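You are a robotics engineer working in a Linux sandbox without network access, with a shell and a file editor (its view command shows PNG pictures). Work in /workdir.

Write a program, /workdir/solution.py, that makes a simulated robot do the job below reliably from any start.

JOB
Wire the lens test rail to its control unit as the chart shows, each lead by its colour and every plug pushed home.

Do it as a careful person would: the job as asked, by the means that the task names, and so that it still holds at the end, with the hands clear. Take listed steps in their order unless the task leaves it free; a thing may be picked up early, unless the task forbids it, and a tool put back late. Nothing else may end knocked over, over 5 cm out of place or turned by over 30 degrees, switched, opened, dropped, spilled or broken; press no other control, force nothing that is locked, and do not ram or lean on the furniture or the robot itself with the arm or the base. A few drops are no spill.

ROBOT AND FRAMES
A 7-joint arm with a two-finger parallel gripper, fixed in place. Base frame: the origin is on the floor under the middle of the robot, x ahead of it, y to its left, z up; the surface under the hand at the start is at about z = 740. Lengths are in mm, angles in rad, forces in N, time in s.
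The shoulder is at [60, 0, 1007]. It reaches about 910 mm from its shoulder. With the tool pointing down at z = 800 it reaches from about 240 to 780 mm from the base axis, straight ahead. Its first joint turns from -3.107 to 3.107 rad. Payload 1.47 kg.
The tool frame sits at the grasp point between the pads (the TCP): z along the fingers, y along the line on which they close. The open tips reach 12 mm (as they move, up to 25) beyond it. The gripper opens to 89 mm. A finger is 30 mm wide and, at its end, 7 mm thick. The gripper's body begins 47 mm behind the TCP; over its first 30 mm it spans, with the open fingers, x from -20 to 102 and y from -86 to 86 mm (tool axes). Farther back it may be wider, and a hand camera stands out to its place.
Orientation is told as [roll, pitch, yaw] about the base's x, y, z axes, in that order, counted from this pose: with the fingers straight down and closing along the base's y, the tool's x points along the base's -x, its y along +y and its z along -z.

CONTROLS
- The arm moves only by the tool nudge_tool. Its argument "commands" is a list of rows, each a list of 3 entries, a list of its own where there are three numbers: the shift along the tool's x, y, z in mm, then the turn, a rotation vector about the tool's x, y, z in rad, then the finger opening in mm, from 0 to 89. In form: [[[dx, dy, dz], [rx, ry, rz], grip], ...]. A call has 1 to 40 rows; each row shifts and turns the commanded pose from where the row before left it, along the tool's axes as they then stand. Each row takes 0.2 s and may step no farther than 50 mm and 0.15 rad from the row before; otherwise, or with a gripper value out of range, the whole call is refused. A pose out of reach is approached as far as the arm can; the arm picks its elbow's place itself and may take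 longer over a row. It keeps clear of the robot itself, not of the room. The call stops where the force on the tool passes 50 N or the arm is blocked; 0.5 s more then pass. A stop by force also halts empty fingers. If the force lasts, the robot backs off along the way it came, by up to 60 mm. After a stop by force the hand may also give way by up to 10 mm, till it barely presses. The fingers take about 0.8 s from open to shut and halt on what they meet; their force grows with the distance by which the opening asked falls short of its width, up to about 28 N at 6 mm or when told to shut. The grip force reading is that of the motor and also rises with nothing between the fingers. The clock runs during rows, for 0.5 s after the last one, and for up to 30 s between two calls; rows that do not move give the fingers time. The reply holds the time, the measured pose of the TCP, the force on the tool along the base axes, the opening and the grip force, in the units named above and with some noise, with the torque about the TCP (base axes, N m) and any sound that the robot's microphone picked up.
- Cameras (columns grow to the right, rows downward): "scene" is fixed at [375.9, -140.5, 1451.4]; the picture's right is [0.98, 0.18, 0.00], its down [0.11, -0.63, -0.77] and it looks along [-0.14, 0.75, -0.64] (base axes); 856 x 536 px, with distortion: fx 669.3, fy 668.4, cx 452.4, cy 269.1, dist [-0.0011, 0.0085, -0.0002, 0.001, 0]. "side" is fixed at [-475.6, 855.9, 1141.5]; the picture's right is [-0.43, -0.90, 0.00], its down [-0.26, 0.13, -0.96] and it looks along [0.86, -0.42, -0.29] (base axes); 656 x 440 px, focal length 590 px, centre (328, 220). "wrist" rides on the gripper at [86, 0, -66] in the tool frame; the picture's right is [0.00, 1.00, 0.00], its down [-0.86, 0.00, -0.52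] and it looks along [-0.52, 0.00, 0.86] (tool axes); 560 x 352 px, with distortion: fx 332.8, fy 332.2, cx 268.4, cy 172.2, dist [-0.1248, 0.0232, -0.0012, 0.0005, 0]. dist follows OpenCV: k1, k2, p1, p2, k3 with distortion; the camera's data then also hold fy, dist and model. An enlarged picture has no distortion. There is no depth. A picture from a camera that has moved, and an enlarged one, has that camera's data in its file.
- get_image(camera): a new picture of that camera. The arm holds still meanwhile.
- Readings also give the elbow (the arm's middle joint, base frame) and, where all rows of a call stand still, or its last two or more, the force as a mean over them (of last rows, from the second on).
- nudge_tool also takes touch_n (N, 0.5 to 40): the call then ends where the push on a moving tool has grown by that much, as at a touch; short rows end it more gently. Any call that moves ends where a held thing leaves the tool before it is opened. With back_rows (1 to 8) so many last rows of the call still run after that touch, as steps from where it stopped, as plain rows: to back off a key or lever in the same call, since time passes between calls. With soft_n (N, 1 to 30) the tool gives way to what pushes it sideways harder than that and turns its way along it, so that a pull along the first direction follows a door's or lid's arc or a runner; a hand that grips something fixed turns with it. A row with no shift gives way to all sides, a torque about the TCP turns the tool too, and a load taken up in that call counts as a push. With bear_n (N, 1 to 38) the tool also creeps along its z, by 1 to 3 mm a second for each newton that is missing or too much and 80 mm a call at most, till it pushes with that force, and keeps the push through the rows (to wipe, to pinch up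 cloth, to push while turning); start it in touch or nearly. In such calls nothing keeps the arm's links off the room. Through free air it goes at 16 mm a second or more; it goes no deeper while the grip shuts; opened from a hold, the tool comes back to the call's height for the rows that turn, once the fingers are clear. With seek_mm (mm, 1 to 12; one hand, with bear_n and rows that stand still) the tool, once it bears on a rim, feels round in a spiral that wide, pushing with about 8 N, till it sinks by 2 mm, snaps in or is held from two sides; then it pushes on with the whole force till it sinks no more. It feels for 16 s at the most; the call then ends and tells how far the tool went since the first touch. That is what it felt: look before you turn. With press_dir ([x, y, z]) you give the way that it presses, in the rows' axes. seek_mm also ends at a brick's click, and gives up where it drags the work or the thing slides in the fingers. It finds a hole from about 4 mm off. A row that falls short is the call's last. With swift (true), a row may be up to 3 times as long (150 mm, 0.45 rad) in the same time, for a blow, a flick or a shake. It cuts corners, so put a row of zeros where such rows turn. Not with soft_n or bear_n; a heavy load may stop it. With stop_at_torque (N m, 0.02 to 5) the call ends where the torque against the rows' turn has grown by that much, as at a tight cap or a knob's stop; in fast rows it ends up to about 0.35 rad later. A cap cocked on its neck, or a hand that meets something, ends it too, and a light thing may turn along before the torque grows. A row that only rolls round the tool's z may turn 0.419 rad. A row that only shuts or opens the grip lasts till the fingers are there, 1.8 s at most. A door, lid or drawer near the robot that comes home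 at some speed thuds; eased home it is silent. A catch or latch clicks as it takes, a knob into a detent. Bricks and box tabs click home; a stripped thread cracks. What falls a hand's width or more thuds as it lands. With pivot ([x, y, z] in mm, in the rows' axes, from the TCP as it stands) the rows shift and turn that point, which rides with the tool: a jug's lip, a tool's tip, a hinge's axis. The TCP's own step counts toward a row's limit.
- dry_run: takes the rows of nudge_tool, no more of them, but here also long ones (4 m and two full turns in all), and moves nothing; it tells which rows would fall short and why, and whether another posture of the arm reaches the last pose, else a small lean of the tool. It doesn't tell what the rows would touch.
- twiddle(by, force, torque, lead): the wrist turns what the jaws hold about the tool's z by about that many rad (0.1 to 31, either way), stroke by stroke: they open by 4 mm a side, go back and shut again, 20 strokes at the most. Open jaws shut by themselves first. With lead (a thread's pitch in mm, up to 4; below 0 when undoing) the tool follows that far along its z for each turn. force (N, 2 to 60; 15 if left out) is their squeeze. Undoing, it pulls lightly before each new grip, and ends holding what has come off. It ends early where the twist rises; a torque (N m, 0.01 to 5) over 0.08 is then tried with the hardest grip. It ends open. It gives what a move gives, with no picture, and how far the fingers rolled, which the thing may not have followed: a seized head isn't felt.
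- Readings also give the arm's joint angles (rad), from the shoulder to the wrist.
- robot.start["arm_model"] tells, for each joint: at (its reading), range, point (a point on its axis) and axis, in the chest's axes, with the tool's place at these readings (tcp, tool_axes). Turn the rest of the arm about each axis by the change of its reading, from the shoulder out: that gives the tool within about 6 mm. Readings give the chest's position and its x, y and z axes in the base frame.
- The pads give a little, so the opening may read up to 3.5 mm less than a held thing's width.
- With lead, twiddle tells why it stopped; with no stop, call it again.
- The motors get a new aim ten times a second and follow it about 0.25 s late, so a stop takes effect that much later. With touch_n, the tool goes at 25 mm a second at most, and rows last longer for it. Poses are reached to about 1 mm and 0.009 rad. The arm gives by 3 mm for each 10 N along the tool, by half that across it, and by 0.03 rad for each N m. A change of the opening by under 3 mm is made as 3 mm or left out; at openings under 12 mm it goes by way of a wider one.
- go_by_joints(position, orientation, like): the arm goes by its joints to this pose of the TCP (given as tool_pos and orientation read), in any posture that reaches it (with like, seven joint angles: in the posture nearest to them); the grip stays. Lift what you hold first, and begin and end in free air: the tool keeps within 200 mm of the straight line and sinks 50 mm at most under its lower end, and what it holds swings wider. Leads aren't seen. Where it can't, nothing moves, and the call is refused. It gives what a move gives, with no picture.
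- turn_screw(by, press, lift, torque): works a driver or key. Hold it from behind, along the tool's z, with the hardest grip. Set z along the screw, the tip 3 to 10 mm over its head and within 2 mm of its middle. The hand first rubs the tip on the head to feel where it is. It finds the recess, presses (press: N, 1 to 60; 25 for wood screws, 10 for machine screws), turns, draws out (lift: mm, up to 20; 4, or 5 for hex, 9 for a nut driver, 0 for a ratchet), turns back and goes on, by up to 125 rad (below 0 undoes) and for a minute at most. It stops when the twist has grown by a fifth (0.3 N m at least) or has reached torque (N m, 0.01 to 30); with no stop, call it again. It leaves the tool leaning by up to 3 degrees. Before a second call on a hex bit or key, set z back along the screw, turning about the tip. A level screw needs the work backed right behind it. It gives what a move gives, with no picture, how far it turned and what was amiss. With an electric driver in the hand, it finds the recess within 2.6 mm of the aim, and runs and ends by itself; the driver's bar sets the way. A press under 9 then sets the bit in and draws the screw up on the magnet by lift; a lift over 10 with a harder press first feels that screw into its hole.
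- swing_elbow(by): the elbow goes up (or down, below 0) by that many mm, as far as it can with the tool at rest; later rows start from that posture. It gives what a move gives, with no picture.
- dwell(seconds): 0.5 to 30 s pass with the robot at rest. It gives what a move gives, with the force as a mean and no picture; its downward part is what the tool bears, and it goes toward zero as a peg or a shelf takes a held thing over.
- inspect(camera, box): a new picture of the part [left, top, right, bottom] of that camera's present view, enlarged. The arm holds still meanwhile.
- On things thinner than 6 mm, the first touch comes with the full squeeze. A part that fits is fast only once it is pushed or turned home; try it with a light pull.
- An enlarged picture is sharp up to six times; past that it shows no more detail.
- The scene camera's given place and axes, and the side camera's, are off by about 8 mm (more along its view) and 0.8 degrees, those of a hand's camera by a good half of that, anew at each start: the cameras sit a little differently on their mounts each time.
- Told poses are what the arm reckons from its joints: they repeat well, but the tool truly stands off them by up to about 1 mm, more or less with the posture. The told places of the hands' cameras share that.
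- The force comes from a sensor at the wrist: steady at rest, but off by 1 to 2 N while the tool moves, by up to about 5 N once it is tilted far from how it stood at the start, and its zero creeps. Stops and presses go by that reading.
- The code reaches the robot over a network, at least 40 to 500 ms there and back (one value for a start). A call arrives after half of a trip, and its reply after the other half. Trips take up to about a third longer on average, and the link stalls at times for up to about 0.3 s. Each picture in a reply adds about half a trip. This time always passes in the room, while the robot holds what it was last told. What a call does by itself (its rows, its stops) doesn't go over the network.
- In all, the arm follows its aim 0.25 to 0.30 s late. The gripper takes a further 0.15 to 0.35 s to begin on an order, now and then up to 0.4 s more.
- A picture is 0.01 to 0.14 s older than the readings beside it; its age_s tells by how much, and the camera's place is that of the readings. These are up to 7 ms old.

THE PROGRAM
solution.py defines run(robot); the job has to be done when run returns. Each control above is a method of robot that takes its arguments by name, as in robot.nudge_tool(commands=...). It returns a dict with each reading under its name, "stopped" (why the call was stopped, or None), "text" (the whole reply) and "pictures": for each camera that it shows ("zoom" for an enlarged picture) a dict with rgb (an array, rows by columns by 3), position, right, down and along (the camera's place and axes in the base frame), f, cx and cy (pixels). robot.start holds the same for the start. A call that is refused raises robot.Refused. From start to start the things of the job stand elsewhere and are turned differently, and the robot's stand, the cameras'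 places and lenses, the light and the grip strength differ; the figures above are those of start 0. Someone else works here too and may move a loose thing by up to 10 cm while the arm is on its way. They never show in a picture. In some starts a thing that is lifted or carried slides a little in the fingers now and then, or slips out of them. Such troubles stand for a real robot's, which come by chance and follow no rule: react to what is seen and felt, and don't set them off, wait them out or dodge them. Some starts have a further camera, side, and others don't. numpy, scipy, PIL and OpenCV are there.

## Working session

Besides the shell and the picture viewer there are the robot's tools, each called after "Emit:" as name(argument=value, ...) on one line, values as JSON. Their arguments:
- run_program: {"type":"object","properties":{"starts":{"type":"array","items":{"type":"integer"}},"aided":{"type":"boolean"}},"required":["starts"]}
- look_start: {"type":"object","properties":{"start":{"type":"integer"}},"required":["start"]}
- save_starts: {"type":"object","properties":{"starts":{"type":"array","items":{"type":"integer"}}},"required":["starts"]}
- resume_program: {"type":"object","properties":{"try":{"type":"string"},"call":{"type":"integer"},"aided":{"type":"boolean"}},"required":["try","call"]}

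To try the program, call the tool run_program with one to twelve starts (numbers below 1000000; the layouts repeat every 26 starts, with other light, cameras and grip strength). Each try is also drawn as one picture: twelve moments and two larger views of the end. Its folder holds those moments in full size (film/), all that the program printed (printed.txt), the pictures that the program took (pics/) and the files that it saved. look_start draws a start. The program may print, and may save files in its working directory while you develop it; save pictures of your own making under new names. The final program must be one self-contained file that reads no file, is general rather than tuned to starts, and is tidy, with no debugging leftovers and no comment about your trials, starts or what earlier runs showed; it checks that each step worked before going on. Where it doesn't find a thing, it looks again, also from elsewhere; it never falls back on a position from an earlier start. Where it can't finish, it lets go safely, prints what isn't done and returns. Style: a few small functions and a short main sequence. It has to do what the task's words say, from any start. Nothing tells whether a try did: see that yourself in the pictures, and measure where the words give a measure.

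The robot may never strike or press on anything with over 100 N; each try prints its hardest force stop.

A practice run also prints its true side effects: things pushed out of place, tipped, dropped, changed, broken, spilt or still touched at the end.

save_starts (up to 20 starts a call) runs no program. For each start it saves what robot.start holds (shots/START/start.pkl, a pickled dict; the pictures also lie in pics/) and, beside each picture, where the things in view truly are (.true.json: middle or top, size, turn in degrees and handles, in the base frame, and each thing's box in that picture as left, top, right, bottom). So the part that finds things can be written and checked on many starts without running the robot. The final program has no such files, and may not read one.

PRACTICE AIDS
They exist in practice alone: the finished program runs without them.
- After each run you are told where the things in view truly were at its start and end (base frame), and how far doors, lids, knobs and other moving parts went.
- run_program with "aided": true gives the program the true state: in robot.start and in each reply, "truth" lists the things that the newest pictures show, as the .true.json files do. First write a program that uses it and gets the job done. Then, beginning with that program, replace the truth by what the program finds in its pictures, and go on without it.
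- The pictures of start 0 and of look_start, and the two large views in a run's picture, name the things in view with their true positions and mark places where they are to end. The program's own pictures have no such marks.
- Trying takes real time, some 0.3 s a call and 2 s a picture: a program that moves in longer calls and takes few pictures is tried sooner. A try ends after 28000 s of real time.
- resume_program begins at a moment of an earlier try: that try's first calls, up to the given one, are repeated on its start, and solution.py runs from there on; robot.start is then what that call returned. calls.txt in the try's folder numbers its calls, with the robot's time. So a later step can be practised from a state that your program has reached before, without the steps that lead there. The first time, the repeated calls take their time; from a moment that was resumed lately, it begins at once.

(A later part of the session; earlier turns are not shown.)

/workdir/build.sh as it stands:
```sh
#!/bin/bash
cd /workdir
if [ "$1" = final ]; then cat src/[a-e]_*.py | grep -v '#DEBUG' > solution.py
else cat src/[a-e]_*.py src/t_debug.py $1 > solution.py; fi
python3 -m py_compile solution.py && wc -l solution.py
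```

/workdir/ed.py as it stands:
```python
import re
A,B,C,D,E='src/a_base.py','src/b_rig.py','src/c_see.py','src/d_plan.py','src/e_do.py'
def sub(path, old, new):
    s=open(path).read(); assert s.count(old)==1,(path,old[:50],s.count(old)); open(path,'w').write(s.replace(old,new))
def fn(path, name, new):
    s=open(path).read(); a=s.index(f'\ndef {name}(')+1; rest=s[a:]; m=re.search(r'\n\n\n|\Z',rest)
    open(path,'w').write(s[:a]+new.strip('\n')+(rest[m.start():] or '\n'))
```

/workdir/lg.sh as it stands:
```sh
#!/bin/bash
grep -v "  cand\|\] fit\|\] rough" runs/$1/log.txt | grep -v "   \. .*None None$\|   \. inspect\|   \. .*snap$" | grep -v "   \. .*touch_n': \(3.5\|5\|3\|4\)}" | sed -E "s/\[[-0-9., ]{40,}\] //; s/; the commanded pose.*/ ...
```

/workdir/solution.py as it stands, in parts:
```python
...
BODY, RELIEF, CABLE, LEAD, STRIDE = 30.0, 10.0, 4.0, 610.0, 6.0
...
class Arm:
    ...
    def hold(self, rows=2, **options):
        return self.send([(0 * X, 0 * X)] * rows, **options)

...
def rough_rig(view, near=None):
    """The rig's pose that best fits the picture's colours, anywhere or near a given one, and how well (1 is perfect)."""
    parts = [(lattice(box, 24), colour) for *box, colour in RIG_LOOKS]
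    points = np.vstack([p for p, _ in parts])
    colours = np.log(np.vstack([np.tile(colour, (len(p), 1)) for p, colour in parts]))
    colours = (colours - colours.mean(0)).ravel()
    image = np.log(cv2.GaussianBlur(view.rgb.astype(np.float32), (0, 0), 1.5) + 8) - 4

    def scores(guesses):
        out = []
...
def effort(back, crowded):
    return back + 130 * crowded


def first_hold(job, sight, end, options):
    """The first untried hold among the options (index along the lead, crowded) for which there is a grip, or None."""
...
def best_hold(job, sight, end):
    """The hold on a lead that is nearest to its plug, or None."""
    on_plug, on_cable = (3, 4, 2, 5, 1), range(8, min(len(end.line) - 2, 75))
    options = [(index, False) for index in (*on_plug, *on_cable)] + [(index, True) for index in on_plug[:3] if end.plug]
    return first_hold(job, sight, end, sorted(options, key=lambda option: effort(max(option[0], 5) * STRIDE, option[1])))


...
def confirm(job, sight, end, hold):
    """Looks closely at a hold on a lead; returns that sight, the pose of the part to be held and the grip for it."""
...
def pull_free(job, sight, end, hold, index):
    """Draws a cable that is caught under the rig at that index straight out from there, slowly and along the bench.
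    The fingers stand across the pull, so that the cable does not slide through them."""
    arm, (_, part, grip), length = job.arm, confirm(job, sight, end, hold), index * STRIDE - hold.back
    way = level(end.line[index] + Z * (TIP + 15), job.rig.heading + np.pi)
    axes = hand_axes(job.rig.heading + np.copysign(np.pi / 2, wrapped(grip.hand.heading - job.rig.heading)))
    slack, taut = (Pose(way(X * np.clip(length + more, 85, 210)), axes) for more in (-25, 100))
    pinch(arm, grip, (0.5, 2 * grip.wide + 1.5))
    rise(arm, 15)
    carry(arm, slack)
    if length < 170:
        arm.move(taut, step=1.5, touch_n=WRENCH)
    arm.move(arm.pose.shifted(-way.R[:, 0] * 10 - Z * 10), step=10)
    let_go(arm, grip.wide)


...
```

```bash
cd /workdir && python3 - <<'EOF'
from ed import *
sub(B, '''"""The rig's pose that best fits the picture's colours, anywhere or near a given one, and how well (1 is perfect)."""''',
 '''"""The rig's pose that best fits the picture's colours, anywhere or near a given one, and how well (1 at best)."""''')
sub(D, '''    return first_hold(job, sight, end, sorted(options, key=lambda option: effort(max(option[0], 5) * STRIDE, option[1])))''',
'''    options.sort(key=lambda option: effort(max(option[0], 5) * STRIDE, option[1]))
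    return first_hold(job, sight, end, options)''')
sub(E, '''    arm, (_, part, grip), length = job.arm, confirm(job, sight, end, hold), index * STRIDE - hold.back''',
'''    arm, (*_, grip), length = job.arm, confirm(job, sight, end, hold), index * STRIDE - hold.back''')
EOF
./build.sh final && awk 'length>120{print FILENAME": "FNR": "length}' solution.py; ./build.sh
```

```text
1179 solution.py
1236 solution.py
```

Emit:
run_program(starts=[130,131,132,134,135,137,138,139,140,141,143,144])

```text
start 130: the program ran to its end; ended at 673 s after 372 calls; force stops 0; side effects: none; picture: runs/037_start130/film.png
truly, at the start (base frame, mm): yellow lead middle [460.0, 331.0, 742.0]; yellow plug middle [348.0, 441.0, 746.0], turned 37.0 degrees; yellow plug middle [386.0, 470.0, 746.0], turned 37.0 degrees; red lead middle [131.0, 649.0, 743.0]; red plug middle [255.0, 551.0, 746.0], turned -125.0 degrees; red plug middle [277.0, 593.0, 746.0], turned -116.0 degrees; white lead middle [346.0, 304.0, 742.0]; white plug middle [216.0, 393.0, 745.0], turned 47.0 degrees; white plug middle [249.0, 428.0, 745.0], turned 47.0 degrees; blue lead middle [74.0, 612.0, 743.0]; blue plug middle [160.0, 476.0, 746.0], turned -138.0 degrees; blue plug middle [196.0, 510.0, 746.0], turned -138.0 degrees
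truly, at the end (base frame, mm): yellow lead middle [210.0, 500.0, 762.0]; yellow plug middle [181.0, 709.0, 789.0], turned -45.0 degrees; yellow plug middle [365.0, 526.0, 788.0], turned -45.0 degrees; red lead middle [193.0, 556.0, 766.0]; red plug middle [404.0, 487.0, 788.0], turned -46.0 degrees; red plug middle [129.0, 761.0, 788.0], turned -43.0 degrees; white lead middle [265.0, 434.0, 760.0]; white plug middle [286.0, 604.0, 788.0], turned -44.0 degrees; white plug middle [443.0, 447.0, 788.0], turned -46.0 degrees; blue lead middle [264.0, 503.0, 769.0]; blue plug middle [485.0, 409.0, 788.0], turned -46.0 degrees; blue plug middle [235.0, 658.0, 788.0], turned -45.0 degrees
Trying again: the yellow plug does not lie free where it was expected
Trying again: the yellow lead does not lie free where it was seen
Trying again: the yellow lead does not lie free where it was seen
All four leads are wired and every plug is home.

start 131: the program ran to its end; ended at 581 s after 302 calls; force stops 0; side effects: none; picture: runs/037_start131/film.png
truly, at the start (base frame, mm): yellow lead middle [423.0, 257.0, 742.0]; yellow plug middle [305.0, 361.0, 746.0], turned 40.0 degrees; yellow plug middle [342.0, 392.0, 746.0], turned 40.0 degrees; red lead middle [142.0, 706.0, 743.0]; red plug middle [199.0, 565.0, 746.0], turned -156.0 degrees; red plug middle [243.0, 585.0, 746.0], turned -156.0 degrees; white lead middle [289.0, 255.0, 740.0]; white plug middle [207.0, 389.0, 745.0], turned 23.0 degrees; white plug middle [251.0, 408.0, 745.0], turned 23.0 degrees; blue lead middle [184.0, 568.0, 742.0]; blue plug middle [281.0, 441.0, 746.0], turned -134.0 degrees; blue plug middle [314.0, 476.0, 746.0], turned -134.0 degrees
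truly, at the end (base frame, mm): yellow lead middle [230.0, 471.0, 756.0]; yellow plug middle [217.0, 674.0, 788.0], turned -45.0 degrees; yellow plug middle [400.0, 491.0, 787.0], turned -45.0 degrees; red lead middle [231.0, 539.0, 768.0]; red plug middle [439.0, 451.0, 788.0], turned -46.0 degrees; red plug middle [164.0, 726.0, 789.0], turned -44.0 degrees; white lead middle [301.0, 387.0, 759.0]; white plug middle [321.0, 569.0, 788.0], turned -45.0 degrees; white plug middle [479.0, 411.0, 788.0], turned -45.0 degrees; blue lead middle [308.0, 420.0, 760.0]; blue plug middle [520.0, 374.0, 788.0], turned -45.0 degrees; blue plug middle [271.0, 623.0, 788.0], turned -45.0 degrees
Trying again: the yellow plug does not lie free where it was expected
All four leads are wired and every plug is home.

start 132: the program ran to its end; ended at 539 s after 327 calls; force stops 0; side effects: none; picture: runs/037_start132/film.png
truly, at the start (base frame, mm): yellow lead middle [501.0, 298.0, 742.0]; yellow plug middle [361.0, 371.0, 746.0], turned 54.0 degrees; yellow plug middle [389.0, 410.0, 746.0], turned 54.0 degrees; red lead middle [36.0, 617.0, 742.0]; red plug middle [168.0, 530.0, 746.0], turned -114.0 degrees; red plug middle [188.0, 574.0, 746.0], turned -114.0 degrees; white lead middle [367.0, 206.0, 742.0]; white plug middle [248.0, 310.0, 745.0], turned 40.0 degrees; white plug middle [285.0, 341.0, 745.0], turned 40.0 degrees; blue lead middle [-33.0, 548.0, 742.0]; blue plug middle [73.0, 428.0, 746.0], turned -130.0 degrees; blue plug middle [104.0, 465.0, 746.0], turned -130.0 degrees
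truly, at the end (base frame, mm): yellow lead middle [219.0, 480.0, 763.0]; yellow plug middle [146.0, 674.0, 787.0], turned -45.0 degrees; yellow plug middle [329.0, 490.0, 788.0], turned -45.0 degrees; red lead middle [154.0, 513.0, 759.0]; red plug middle [369.0, 451.0, 788.0], turned -45.0 degrees; red plug middle [94.0, 726.0, 788.0], turned -44.0 degrees; white lead middle [236.0, 382.0, 760.0]; white plug middle [251.0, 569.0, 788.0], turned -45.0 degrees; white plug middle [408.0, 411.0, 788.0], turned -45.0 degrees; blue lead middle [235.0, 412.0, 760.0]; blue plug middle [450.0, 373.0, 788.0], turned -45.0 degrees; blue plug middle [200.0, 623.0, 788.0], turned -45.0 degrees
PORT 4 0.3 0.4
All four leads are wired and every plug is home.

start 134: the program ran to its end; ended at 594 s after 314 calls; force stops 0; side effects: none; picture: runs/037_start134/film.png
truly, at the start (base frame, mm): yellow lead middle [442.0, 369.0, 742.0]; yellow plug middle [325.0, 476.0, 746.0], turned 39.0 degrees; yellow plug middle [363.0, 506.0, 746.0], turned 39.0 degrees; red lead middle [128.0, 667.0, 743.0]; red plug middle [209.0, 529.0, 746.0], turned -144.0 degrees; red plug middle [245.0, 567.0, 746.0], turned -146.0 degrees; white lead middle [407.0, 288.0, 742.0]; white plug middle [260.0, 345.0, 745.0], turned 60.0 degrees; white plug middle [284.0, 387.0, 745.0], turned 60.0 degrees; blue lead middle [167.0, 606.0, 744.0]; blue plug middle [211.0, 442.0, 746.0], turned -157.0 degrees; blue plug middle [247.0, 481.0, 746.0], turned -163.0 degrees
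truly, at the end (base frame, mm): yellow lead middle [263.0, 468.0, 761.0]; yellow plug middle [217.0, 674.0, 788.0], turned -45.0 degrees; yellow plug middle [400.0, 491.0, 788.0], turned -45.0 degrees; red lead middle [224.0, 526.0, 774.0]; red plug middle [439.0, 451.0, 788.0], turned 133.0 degrees; red plug middle [164.0, 726.0, 788.0], turned -45.0 degrees; white lead middle [296.0, 391.0, 758.0]; white plug middle [321.0, 569.0, 788.0], turned -45.0 degrees; white plug middle [479.0, 411.0, 788.0], turned -45.0 degrees; blue lead middle [301.0, 426.0, 763.0]; blue plug middle [520.0, 374.0, 788.0], turned -46.0 degrees; blue plug middle [271.0, 623.0, 788.0], turned -45.0 degrees
All four leads are wired and every plug is home.

start 135: the program ran to its end; ended at 574 s after 337 calls; force stops 0; side effects: none; picture: runs/037_start135/film.png
truly, at the start (base frame, mm): yellow lead middle [510.0, 52.0, 744.0]; yellow plug middle [506.0, 209.0, 746.0], turned -8.0 degrees; yellow plug middle [554.0, 205.0, 746.0], turned -5.0 degrees; red lead middle [491.0, 563.0, 743.0]; red plug middle [486.0, 413.0, 746.0], turned 172.0 degrees; red plug middle [529.0, 407.0, 746.0], turned -173.0 degrees; white lead middle [465.0, 116.0, 743.0]; white plug middle [371.0, 242.0, 745.0], turned 30.0 degrees; white plug middle [412.0, 265.0, 745.0], turned 23.0 degrees; blue lead middle [444.0, 535.0, 743.0]; blue plug middle [378.0, 388.0, 746.0], turned 161.0 degrees; blue plug middle [423.0, 378.0, 746.0], turned 169.0 degrees
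truly, at the end (base frame, mm): yellow lead middle [517.0, 281.0, 762.0]; yellow plug middle [580.0, 214.0, 788.0], turned -90.0 degrees; yellow plug middle [580.0, 473.0, 788.0], turned -90.0 degrees; red lead middle [487.0, 343.0, 762.0]; red plug middle [579.0, 158.0, 789.0], turned -91.0 degrees; red plug middle [580.0, 546.0, 788.0], turned -88.0 degrees; white lead middle [491.0, 190.0, 763.0]; white plug middle [580.0, 325.0, 788.0], turned -90.0 degrees; white plug middle [579.0, 102.0, 788.0], turned -91.0 degrees; blue lead middle [475.0, 232.0, 764.0]; blue plug middle [582.0, 46.0, 788.0], turned -91.0 degrees; blue plug middle [582.0, 399.0, 788.0], turned -90.0 degrees
Trying again: the fingers came down on something
Trying again: the fingers came down on something
All four leads are wired and every plug is home.

start 137: the program ran to its end; ended at 686 s after 401 calls; force stops 0; side effects: none; picture: runs/037_start137/film.png
truly, at the start (base frame, mm): yellow lead middle [446.0, 245.0, 743.0]; yellow plug middle [394.0, 392.0, 746.0], turned 9.0 degrees; yellow plug middle [442.0, 404.0, 746.0], turned 12.0 degrees; red lead middle [244.0, 571.0, 742.0]; red plug middle [338.0, 454.0, 746.0], turned -146.0 degrees; red plug middle [378.0, 481.0, 746.0], turned -146.0 degrees; white lead middle [399.0, 280.0, 744.0]; white plug middle [258.0, 349.0, 745.0], turned 58.0 degrees; white plug middle [283.0, 388.0, 745.0], turned 51.0 degrees; blue lead middle [52.0, 469.0, 723.0]; blue plug middle [200.0, 418.0, 746.0], turned -96.0 degrees; blue plug middle [205.0, 466.0, 746.0], turned -95.0 degrees
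truly, at the end (base frame, mm): yellow lead middle [253.0, 468.0, 761.0]; yellow plug middle [217.0, 674.0, 788.0], turned 139.0 degrees; yellow plug middle [400.0, 491.0, 787.0], turned -45.0 degrees; red lead middle [254.0, 536.0, 773.0]; red plug middle [439.0, 451.0, 788.0], turned -45.0 degrees; red plug middle [165.0, 726.0, 787.0], turned -43.0 degrees; white lead middle [295.0, 392.0, 759.0]; white plug middle [321.0, 568.0, 788.0], turned -43.0 degrees; white plug middle [479.0, 412.0, 788.0], turned -45.0 degrees; blue lead middle [294.0, 431.0, 763.0]; blue plug middle [520.0, 374.0, 788.0], turned -45.0 degrees; blue plug middle [271.0, 623.0, 788.0], turned -44.0 degrees
Trying again: the fingers did not take what they should
PORT 1 0.1 1.5
PORT 2 0.0 0.7
All four leads are wired and every plug is home.

start 138: the program ran to its end; ended at 756 s after 353 calls; force stops 0; side effects: none; picture: runs/037_start138/film.png
truly, at the start (base frame, mm): yellow lead middle [535.0, 185.0, 743.0]; yellow plug middle [446.0, 312.0, 746.0], turned 31.0 degrees; yellow plug middle [485.0, 334.0, 746.0], turned 20.0 degrees; red lead middle [216.0, 631.0, 742.0]; red plug middle [290.0, 492.0, 746.0], turned -143.0 degrees; red plug middle [328.0, 521.0, 746.0], turned -143.0 degrees; white lead middle [495.0, 138.0, 742.0]; white plug middle [372.0, 239.0, 745.0], turned 41.0 degrees; white plug middle [411.0, 269.0, 745.0], turned 33.0 degrees; blue lead middle [52.0, 465.0, 720.0]; blue plug middle [198.0, 412.0, 746.0], turned -96.0 degrees; blue plug middle [204.0, 460.0, 746.0], turned -96.0 degrees
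truly, at the end (base frame, mm): yellow lead middle [292.0, 427.0, 762.0]; yellow plug middle [252.0, 638.0, 789.0], turned -44.0 degrees; yellow plug middle [435.0, 455.0, 788.0], turned -45.0 degrees; red lead middle [266.0, 504.0, 767.0]; red plug middle [475.0, 416.0, 788.0], turned 135.0 degrees; red plug middle [200.0, 691.0, 788.0], turned -45.0 degrees; white lead middle [357.0, 342.0, 760.0]; white plug middle [356.0, 533.0, 787.0], turned -45.0 degrees; white plug middle [514.0, 376.0, 788.0], turned -44.0 degrees; blue lead middle [332.0, 388.0, 764.0]; blue plug middle [556.0, 338.0, 788.0], turned -45.0 degrees; blue plug middle [306.0, 587.0, 788.0], turned -45.0 degrees
Trying again: the blue plug does not lie free where it was expected
All four leads are wired and every plug is home.

start 139: the program ran to its end; ended at 532 s after 292 calls; force stops 0; side effects: none; picture: runs/037_start139/film.png
truly, at the start (base frame, mm): yellow lead middle [428.0, 4.0, 742.0]; yellow plug middle [467.0, 157.0, 746.0], turned -23.0 degrees; yellow plug middle [511.0, 138.0, 746.0], turned -23.0 degrees; red lead middle [440.0, 454.0, 742.0]; red plug middle [424.0, 297.0, 746.0], turned -177.0 degrees; red plug middle [472.0, 300.0, 746.0], turned -177.0 degrees; white lead middle [276.0, -9.0, 735.0]; white plug middle [337.0, 135.0, 745.0], turned -32.0 degrees; white plug middle [378.0, 109.0, 745.0], turned -32.0 degrees; blue lead middle [319.0, 365.0, 742.0]; blue plug middle [316.0, 205.0, 746.0], turned -172.0 degrees; blue plug middle [364.0, 212.0, 746.0], turned -172.0 degrees
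truly, at the end (base frame, mm): yellow lead middle [403.0, 200.0, 761.0]; yellow plug middle [530.0, 373.0, 788.0], turned -90.0 degrees; yellow plug middle [530.0, 114.0, 788.0], turned -90.0 degrees; red lead middle [420.0, 253.0, 764.0]; red plug middle [530.0, 58.0, 788.0], turned -91.0 degrees; red plug middle [530.0, 447.0, 788.0], turned -90.0 degrees; white lead middle [389.0, 135.0, 758.0]; white plug middle [529.0, 225.0, 787.0], turned -90.0 degrees; white plug middle [529.0, 2.0, 788.0], turned -91.0 degrees; blue lead middle [408.0, 137.0, 764.0]; blue plug middle [532.0, -54.0, 788.0], turned -90.0 degrees; blue plug middle [532.0, 299.0, 788.0], turned -90.0 degrees
All four leads are wired and every plug is home.

start 140: the program ran to its end; ended at 802 s after 362 calls; force stops 0; side effects: none; picture: runs/037_start140/film.png
truly, at the start (base frame, mm): yellow lead middle [493.0, 279.0, 742.0]; yellow plug middle [351.0, 346.0, 746.0], turned 56.0 degrees; yellow plug middle [377.0, 386.0, 746.0], turned 56.0 degrees; red lead middle [155.0, 575.0, 743.0]; red plug middle [243.0, 461.0, 746.0], turned -154.0 degrees; red plug middle [287.0, 482.0, 746.0], turned -154.0 degrees; white lead middle [313.0, 210.0, 742.0]; white plug middle [197.0, 318.0, 745.0], turned 38.0 degrees; white plug middle [235.0, 348.0, 745.0], turned 38.0 degrees; blue lead middle [32.0, 670.0, 742.0]; blue plug middle [109.0, 530.0, 746.0], turned -143.0 degrees; blue plug middle [147.0, 559.0, 746.0], turned -143.0 degrees
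truly, at the end (base frame, mm): yellow lead middle [177.0, 506.0, 762.0]; yellow plug middle [329.0, 491.0, 788.0], turned -45.0 degrees; yellow plug middle [146.0, 673.0, 788.0], turned -44.0 degrees; red lead middle [168.0, 526.0, 771.0]; red plug middle [369.0, 451.0, 789.0], turned 135.0 degrees; red plug middle [94.0, 726.0, 788.0], turned -44.0 degrees; white lead middle [232.0, 385.0, 757.0]; white plug middle [251.0, 568.0, 788.0], turned -43.0 degrees; white plug middle [408.0, 411.0, 788.0], turned -45.0 degrees; blue lead middle [228.0, 466.0, 765.0]; blue plug middle [449.0, 373.0, 788.0], turned -46.0 degrees; blue plug middle [200.0, 623.0, 788.0], turned -45.0 degrees
Trying again: the red plug does not lie free where it was expected
All four leads are wired and every plug is home.

start 141: the program ran to its end; ended at 676 s after 394 calls; force stops 0; side effects: none; picture: runs/037_start141/film.png
truly, at the start (base frame, mm): yellow lead middle [456.0, 356.0, 742.0]; yellow plug middle [346.0, 435.0, 746.0], turned 75.0 degrees; yellow plug middle [358.0, 482.0, 746.0], turned 75.0 degrees; red lead middle [153.0, 630.0, 743.0]; red plug middle [281.0, 536.0, 746.0], turned -121.0 degrees; red plug middle [300.0, 579.0, 746.0], turned -117.0 degrees; white lead middle [386.0, 265.0, 742.0]; white plug middle [258.0, 357.0, 745.0], turned 45.0 degrees; white plug middle [292.0, 391.0, 745.0], turned 45.0 degrees; blue lead middle [100.0, 602.0, 743.0]; blue plug middle [193.0, 467.0, 746.0], turned -139.0 degrees; blue plug middle [220.0, 505.0, 746.0], turned -127.0 degrees
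truly, at the end (base frame, mm): yellow lead middle [197.0, 508.0, 767.0]; yellow plug middle [182.0, 709.0, 788.0], turned -45.0 degrees; yellow plug middle [365.0, 525.0, 788.0], turned -43.0 degrees; red lead middle [195.0, 549.0, 768.0]; red plug middle [404.0, 486.0, 788.0], turned -45.0 degrees; red plug middle [129.0, 761.0, 788.0], turned -44.0 degrees; white lead middle [252.0, 446.0, 763.0]; white plug middle [286.0, 604.0, 788.0], turned -45.0 degrees; white plug middle [444.0, 446.0, 788.0], turned -45.0 degrees; blue lead middle [262.0, 497.0, 766.0]; blue plug middle [485.0, 409.0, 788.0], turned -45.0 degrees; blue plug middle [235.0, 658.0, 788.0], turned -45.0 degrees
PORT 4 0.8 1.0
All four leads are wired and every plug is home.

start 143: the program ran to its end; ended at 559 s after 289 calls; force stops 0; side effects: none; picture: runs/037_start143/film.png
truly, at the start (base frame, mm): yellow lead middle [409.0, 342.0, 742.0]; yellow plug middle [278.0, 436.0, 746.0], turned 23.0 degrees; yellow plug middle [323.0, 454.0, 746.0], turned 23.0 degrees; red lead middle [112.0, 501.0, 742.0]; red plug middle [212.0, 375.0, 746.0], turned -131.0 degrees; red plug middle [239.0, 418.0, 746.0], turned -144.0 degrees; white lead middle [425.0, 157.0, 742.0]; white plug middle [329.0, 282.0, 745.0], turned 29.0 degrees; white plug middle [371.0, 305.0, 745.0], turned 29.0 degrees; blue lead middle [87.0, 588.0, 743.0]; blue plug middle [180.0, 458.0, 746.0], turned -139.0 degrees; blue plug middle [213.0, 490.0, 746.0], turned -135.0 degrees
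truly, at the end (base frame, mm): yellow lead middle [224.0, 475.0, 757.0]; yellow plug middle [217.0, 674.0, 788.0], turned -45.0 degrees; yellow plug middle [400.0, 491.0, 788.0], turned -45.0 degrees; red lead middle [261.0, 506.0, 773.0]; red plug middle [439.0, 451.0, 788.0], turned 136.0 degrees; red plug middle [164.0, 726.0, 788.0], turned -44.0 degrees; white lead middle [320.0, 382.0, 763.0]; white plug middle [321.0, 569.0, 788.0], turned -45.0 degrees; white plug middle [479.0, 411.0, 788.0], turned -45.0 degrees; blue lead middle [296.0, 456.0, 773.0]; blue plug middle [520.0, 374.0, 788.0], turned -45.0 degrees; blue plug middle [270.0, 623.0, 788.0], turned -45.0 degrees
All four leads are wired and every plug is home.

start 144: the program ran to its end; ended at 578 s after 315 calls; force stops 0; side effects: none; picture: runs/037_start144/film.png
truly, at the start (base frame, mm): yellow lead middle [472.0, 198.0, 742.0]; yellow plug middle [349.0, 297.0, 746.0], turned 42.0 degrees; yellow plug middle [385.0, 330.0, 746.0], turned 42.0 degrees; red lead middle [128.0, 535.0, 743.0]; red plug middle [220.0, 406.0, 746.0], turned -137.0 degrees; red plug middle [254.0, 440.0, 746.0], turned -136.0 degrees; white lead middle [362.0, 152.0, 742.0]; white plug middle [222.0, 223.0, 745.0], turned 54.0 degrees; white plug middle [250.0, 262.0, 745.0], turned 54.0 degrees; blue lead middle [61.0, 531.0, 743.0]; blue plug middle [98.0, 376.0, 746.0], turned -159.0 degrees; blue plug middle [142.0, 394.0, 746.0], turned -153.0 degrees
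truly, at the end (base frame, mm): yellow lead middle [173.0, 397.0, 767.0]; yellow plug middle [146.0, 603.0, 788.0], turned -45.0 degrees; yellow plug middle [329.0, 420.0, 788.0], turned -45.0 degrees; red lead middle [166.0, 482.0, 768.0]; red plug middle [369.0, 380.0, 787.0], turned -45.0 degrees; red plug middle [94.0, 655.0, 788.0], turned -45.0 degrees; white lead middle [227.0, 322.0, 760.0]; white plug middle [251.0, 498.0, 788.0], turned -43.0 degrees; white plug middle [408.0, 341.0, 788.0], turned -46.0 degrees; blue lead middle [230.0, 354.0, 765.0]; blue plug middle [449.0, 303.0, 788.0], turned -46.0 degrees; blue plug middle [200.0, 552.0, 788.0], turned -45.0 degrees
All four leads are wired and every plug is home.
```

```bash
cd /workdir; for s in 130 131 132 134 135 137 138 139 140 141 143 144; do echo -n "$s: "; grep -h "\] gap" runs/037_start$s/log.txt | tail -8 | awk '{printf "%s ", $NF}'; echo -n " thud "; grep -c "thud" runs/037_start$s/log.txt; done; ./lg.sh 037_start137 150 | grep -v "touched\|lowest\|close \|free place" | tail -62
```

```text
130: 0.2 -0.1 -0.1 -0.1 0.2 0.4 0.1 -0.3  thud 0
131: -0.4 -0.2 -0.1 -0.2 -0.0 0.4 -0.2 0.1  thud 0
132: -0.2 0.1 -0.3 -0.0 0.3 0.3 -0.1 -0.0  thud 0
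134: -0.0 -0.1 -0.3 0.1 0.3 0.6 -0.0 -0.0  thud 0
135: -0.3 -0.2 -0.0 0.8 0.4 0.6 0.1 0.2  thud 0
137: -0.4 -0.1 -0.4 -0.4 0.3 0.2 -0.1 -0.0  thud 0
138: 0.1 -0.6 -0.6 -0.3 0.1 0.4 -0.0 -0.3  thud 0
139: 0.1 -0.3 -0.4 -0.4 0.3 0.2 -0.1 -0.1  thud 0
140: -0.4 -0.3 -0.6 -0.2 0.2 0.5 -0.2 0.3  thud 0
141: -0.1 0.3 -0.3 -0.1 0.5 0.3 -0.2 -0.0  thud 0
143: -0.3 0.1 -0.6 -0.0 0.2 0.4 -0.2 0.1  thud 0
144: -0.2 -0.4 -0.1 -0.0 0.6 0.4 -0.2 -0.1  thud 0
206 push 12 [-3.3 -0,0.1] [-11.1 0.2 1.9] 
207 push 16 [-2.7 -0.3 0.5] [-15.6 0.8 0.7] 
208 push 20 [1.5 -0.2 0.3] [-20.6 -0.7 1.1] snap
209 push 1.5 [1.4 -0.5 -0.1] [-3.6 -0.6 0.6] snap
214 gap PORT 4 -0.2
218 ends r>PORT 2[-86,3]R y>WHEEL[-43,-28]R
229 width 12.9
232 in hand red [-0.4 0,0.1] -2.3 0.77 12.9
236 push 7 [-6.1 -0.1 -0.2] [-6.6 -1.5 3,] 
237 push 12 [-4,-0,0.1] [-11.7 -0.4 1.7] 
238 push 16 [0.7 -0.1 -0.1] [-16.9 -0.3 0,] snap
239 push 1.5 [0.6 -0.2 -0.2] [0.8 -2.5 -0.9] snap
244 gap PORT 2 -0.5
248 ends y>WHEEL[-38,-33]C
248 haul yellow 18.0 True [-55,-39,2] [0.55 -0.2 ]
259 width 5.5
261 TROUBLE the fingers did not take what they should
265 ends y>WHEEL[-29,-35]C
265 haul yellow 162.0 False [-186,-65,2] [0,0]
274 width 3.5
275 'touch_n': 7.0} [318.2, 312.8, 773.4] [1.1, 2.4, 1.0] 3.5 stopped in row 2: touch
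276 'touch_n': 7.0} [317.9, 312.6, 790.9] [0.8, 0.8, 0.6] 3.5 stopped in row 2: touch
277 'touch_n': 7.0} [380.6, 303.0, 791.3] [-0.1, 3.3, 0.4] 3.5 stopped in row 7: touch
284 ends y>WHEEL[-27,-36]C
284 haul yellow 102.0 False [-128,-32,2] [0,0]
293 width 2.7
305 ends y>WHEEL[-141,-154]R
314 width 12.9
317 in hand yellow [0.4 0,0.5] -1.0 0.79 12.9
321 push 7 [-6,0,0.6] [-6.8 -2.8 2.4] 
322 push 12 [-3.5 -0,0.4] [-13.1 -3.3 2.3] 
323 push 16 [0.9 -0.2 0.6] [-15.6 -0.1 -1.3] snap
324 push 1.5 [1.3 -0.2 0.4] [-2.3 -0.1 0.7] snap
329 gap WHEEL -0.2
332 gap WHEEL -0.3
335 gap PORT 1 1.5
338 width 12.9
339 push 7 [0.1 0,0.1] [-5.6 -0.5 2.2] 
340 push 12 [0.2 -0.1 0.1] [-12.4 -0.6 3.3] 
341 push 16 [0.4 0.1 0.2] [-15.1 -1.2 0.6] 
342 push 1.5 [0,0,-0.2] [-2.8 -1,1.9] 
347 gap PORT 1 -0.1
350 gap LAMP -0.3
353 gap PORT 2 0.7
356 width 12.9
357 push 7 [0.5 -0.2 0.2] [-6,-0.4 2.1] 
358 push 12 [0.5 -0.3 0.3] [-12.5 -0.1 1.7] 
359 push 16 [0.5 -0.3 0.3] [-15.4 -0.3 0.7] 
360 push 1.5 [0.5 -0.3 0.2] [-3.3 -0.4 1.6] 
365 gap PORT 2 -0.3
368 gap CAMERA 0.3
371 gap PORT 3 0.2
374 gap MOTOR -0.4
377 gap PORT 4 -0.2
380 gap WHEEL -0.4
383 gap PORT 1 -0.1
386 gap LAMP -0.4
389 gap PORT 2 -0.4
392 gap CAMERA 0.3
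395 gap PORT 3 0.2
398 gap MOTOR -0.1
401 gap PORT 4 -0.0
```

```bash
cd /workdir && cp -r src src_v6 && ./build.sh final && cp solution.py final_v6.py && grep -n "#" solution.py | grep -v -- "-----" | cut -c1-140; grep -n -i "start [0-9]\|layout\|trial\|earlier run\|debug\|truth" solution.py; tail -62 solution.py
```

```text
1179 solution.py
11:# The chart: each lead's colour and the two sockets that it joins.
15:# The rig's frame: origin on the bench under PORT 1, x into the sockets' face, y to the left, z up.
16:# Each socket: its y and half the width and height of its opening.
22:# The room that the rig takes up, as blocks: the x of the front, the range of y and the height.
24:# How the rig looks from afar: boxes (x, y and z ranges) and their colours.
33:# Each kind of plug: half the width and height of its body, and the length of its pin.
34:# A plug's frame: origin at the front of its body, x along the pin.
39:# For each colour, the mix of red, green and blue that sets it off from the bench and the fingers.
42:# A plug is held GRIP_BACK behind its front, with the hand leaning back from it by LEAN to clear the rig.
44:# Where cables lie beside a plug, the fingertips stay so high above the bench.
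46:# The hand with its fingers nearly shut, as boxes in the tool's frame.
52:# The pushes that are tried on a plug, each with the angle by which it is rocked meanwhile.
54:# The pull at which the arm stops when it carries a lead, and when it draws a cable from under the rig.
56:# The least pitch of a held plug that the camera can tell.
58:# How far a plug that is home may seem to stand out, and to have moved since it was pushed home.
649:# The state of the job: filled tells for each socket that holds its plug how far that may seem to stand out,
650:# and tried holds the places of the latest grips.
652:# A loose end of a lead: its plug's pose (None if hidden), the lead's course from there and the socket it is for.
654:# A place to take hold of a lead: its pose, how far back from the plug's front it is, and whether cables crowd it.
656:# A grip: the hand's pose, half the width of what it takes, where that lies, and the fingertips' height.
# ---------------------------------------------------------------- the job

def find_ends(job):
    """A sight of the bench and the loose ends in it; looks from elsewhere where it sees none."""
    for y, search in ((65, loose_ends), (250, loose_ends), (-120, loose_ends), (65, hidden_ends)):
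        sight = survey(job.arm, job.rig, y)
        ends = search(job, sight)
        if ends:
            return sight, in_best_order(job, sight, ends)
    raise Trouble("no loose plug seen")


def next_step(job):
    """Frees a cable that is caught under the rig or a plug that lies too near it, before more leads hem them in.
    Else puts in the first plug that lies ready or can be freed by a hold near it; else frees one by any hold."""
    sight, ends = find_ends(job)
    for end in ends:
        index = caught_at(job, sight, end)
        if hold := first_hold(job, sight, end, [(nearer, False) for nearer in range(index - 10, 7, -1)]):
            return pull_free(job, sight, end, hold, index)
    for end in ends:
        if end.plug and not plug_grip(job, end) and (hold := best_hold(job, sight, end)):
            return bring_out(job, sight, end, hold)
    for end in ends:
        if ready_grip(job, sight, end):
            return plug_in(job, sight, end)
        if (hold := best_hold(job, sight, end)) and effort(*hold[1:]) < 100:
            return plug_in(job, sight, haul(job, sight, end, hold))
    holds = [(end, hold) for end in ends + hidden_ends(job, sight) if (hold := best_hold(job, sight, end))]
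    if not holds:
        job.tried.clear()
        raise Trouble("no free place to take hold of a loose lead")
    return bring_out(job, sight, *min(holds, key=lambda option: effort(*option[1][1:])))


def all_home(job):
    """Looks at every socket again and presses in the plugs that have crept out; tells whether none had."""
    home = True
    for colour, names in CHART.items():
        for name in names:
            gap = check_socket(job, colour, name)
            if gap > job.filled[name]:
                press_again(job, colour, name, gap)
                home = False
    return home


def run(robot):
    arm = Arm(robot)
    try:
        job = Job(arm, find_rig(arm), {}, deque(maxlen=10))
    except Trouble as trouble:
        return print("Nothing is wired:", trouble)
    for _ in range(50):
        try:
            if len(job.filled) < len(SOCKETS):
                next_step(job)
            elif all_home(job):
                return print("All four leads are wired and every plug is home.")
        except Trouble as trouble:
            print("Trying again:", trouble)
    print("Not done:", ", ".join(name for name in SOCKETS if name not in job.filled) or "a plug may not be home")
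```

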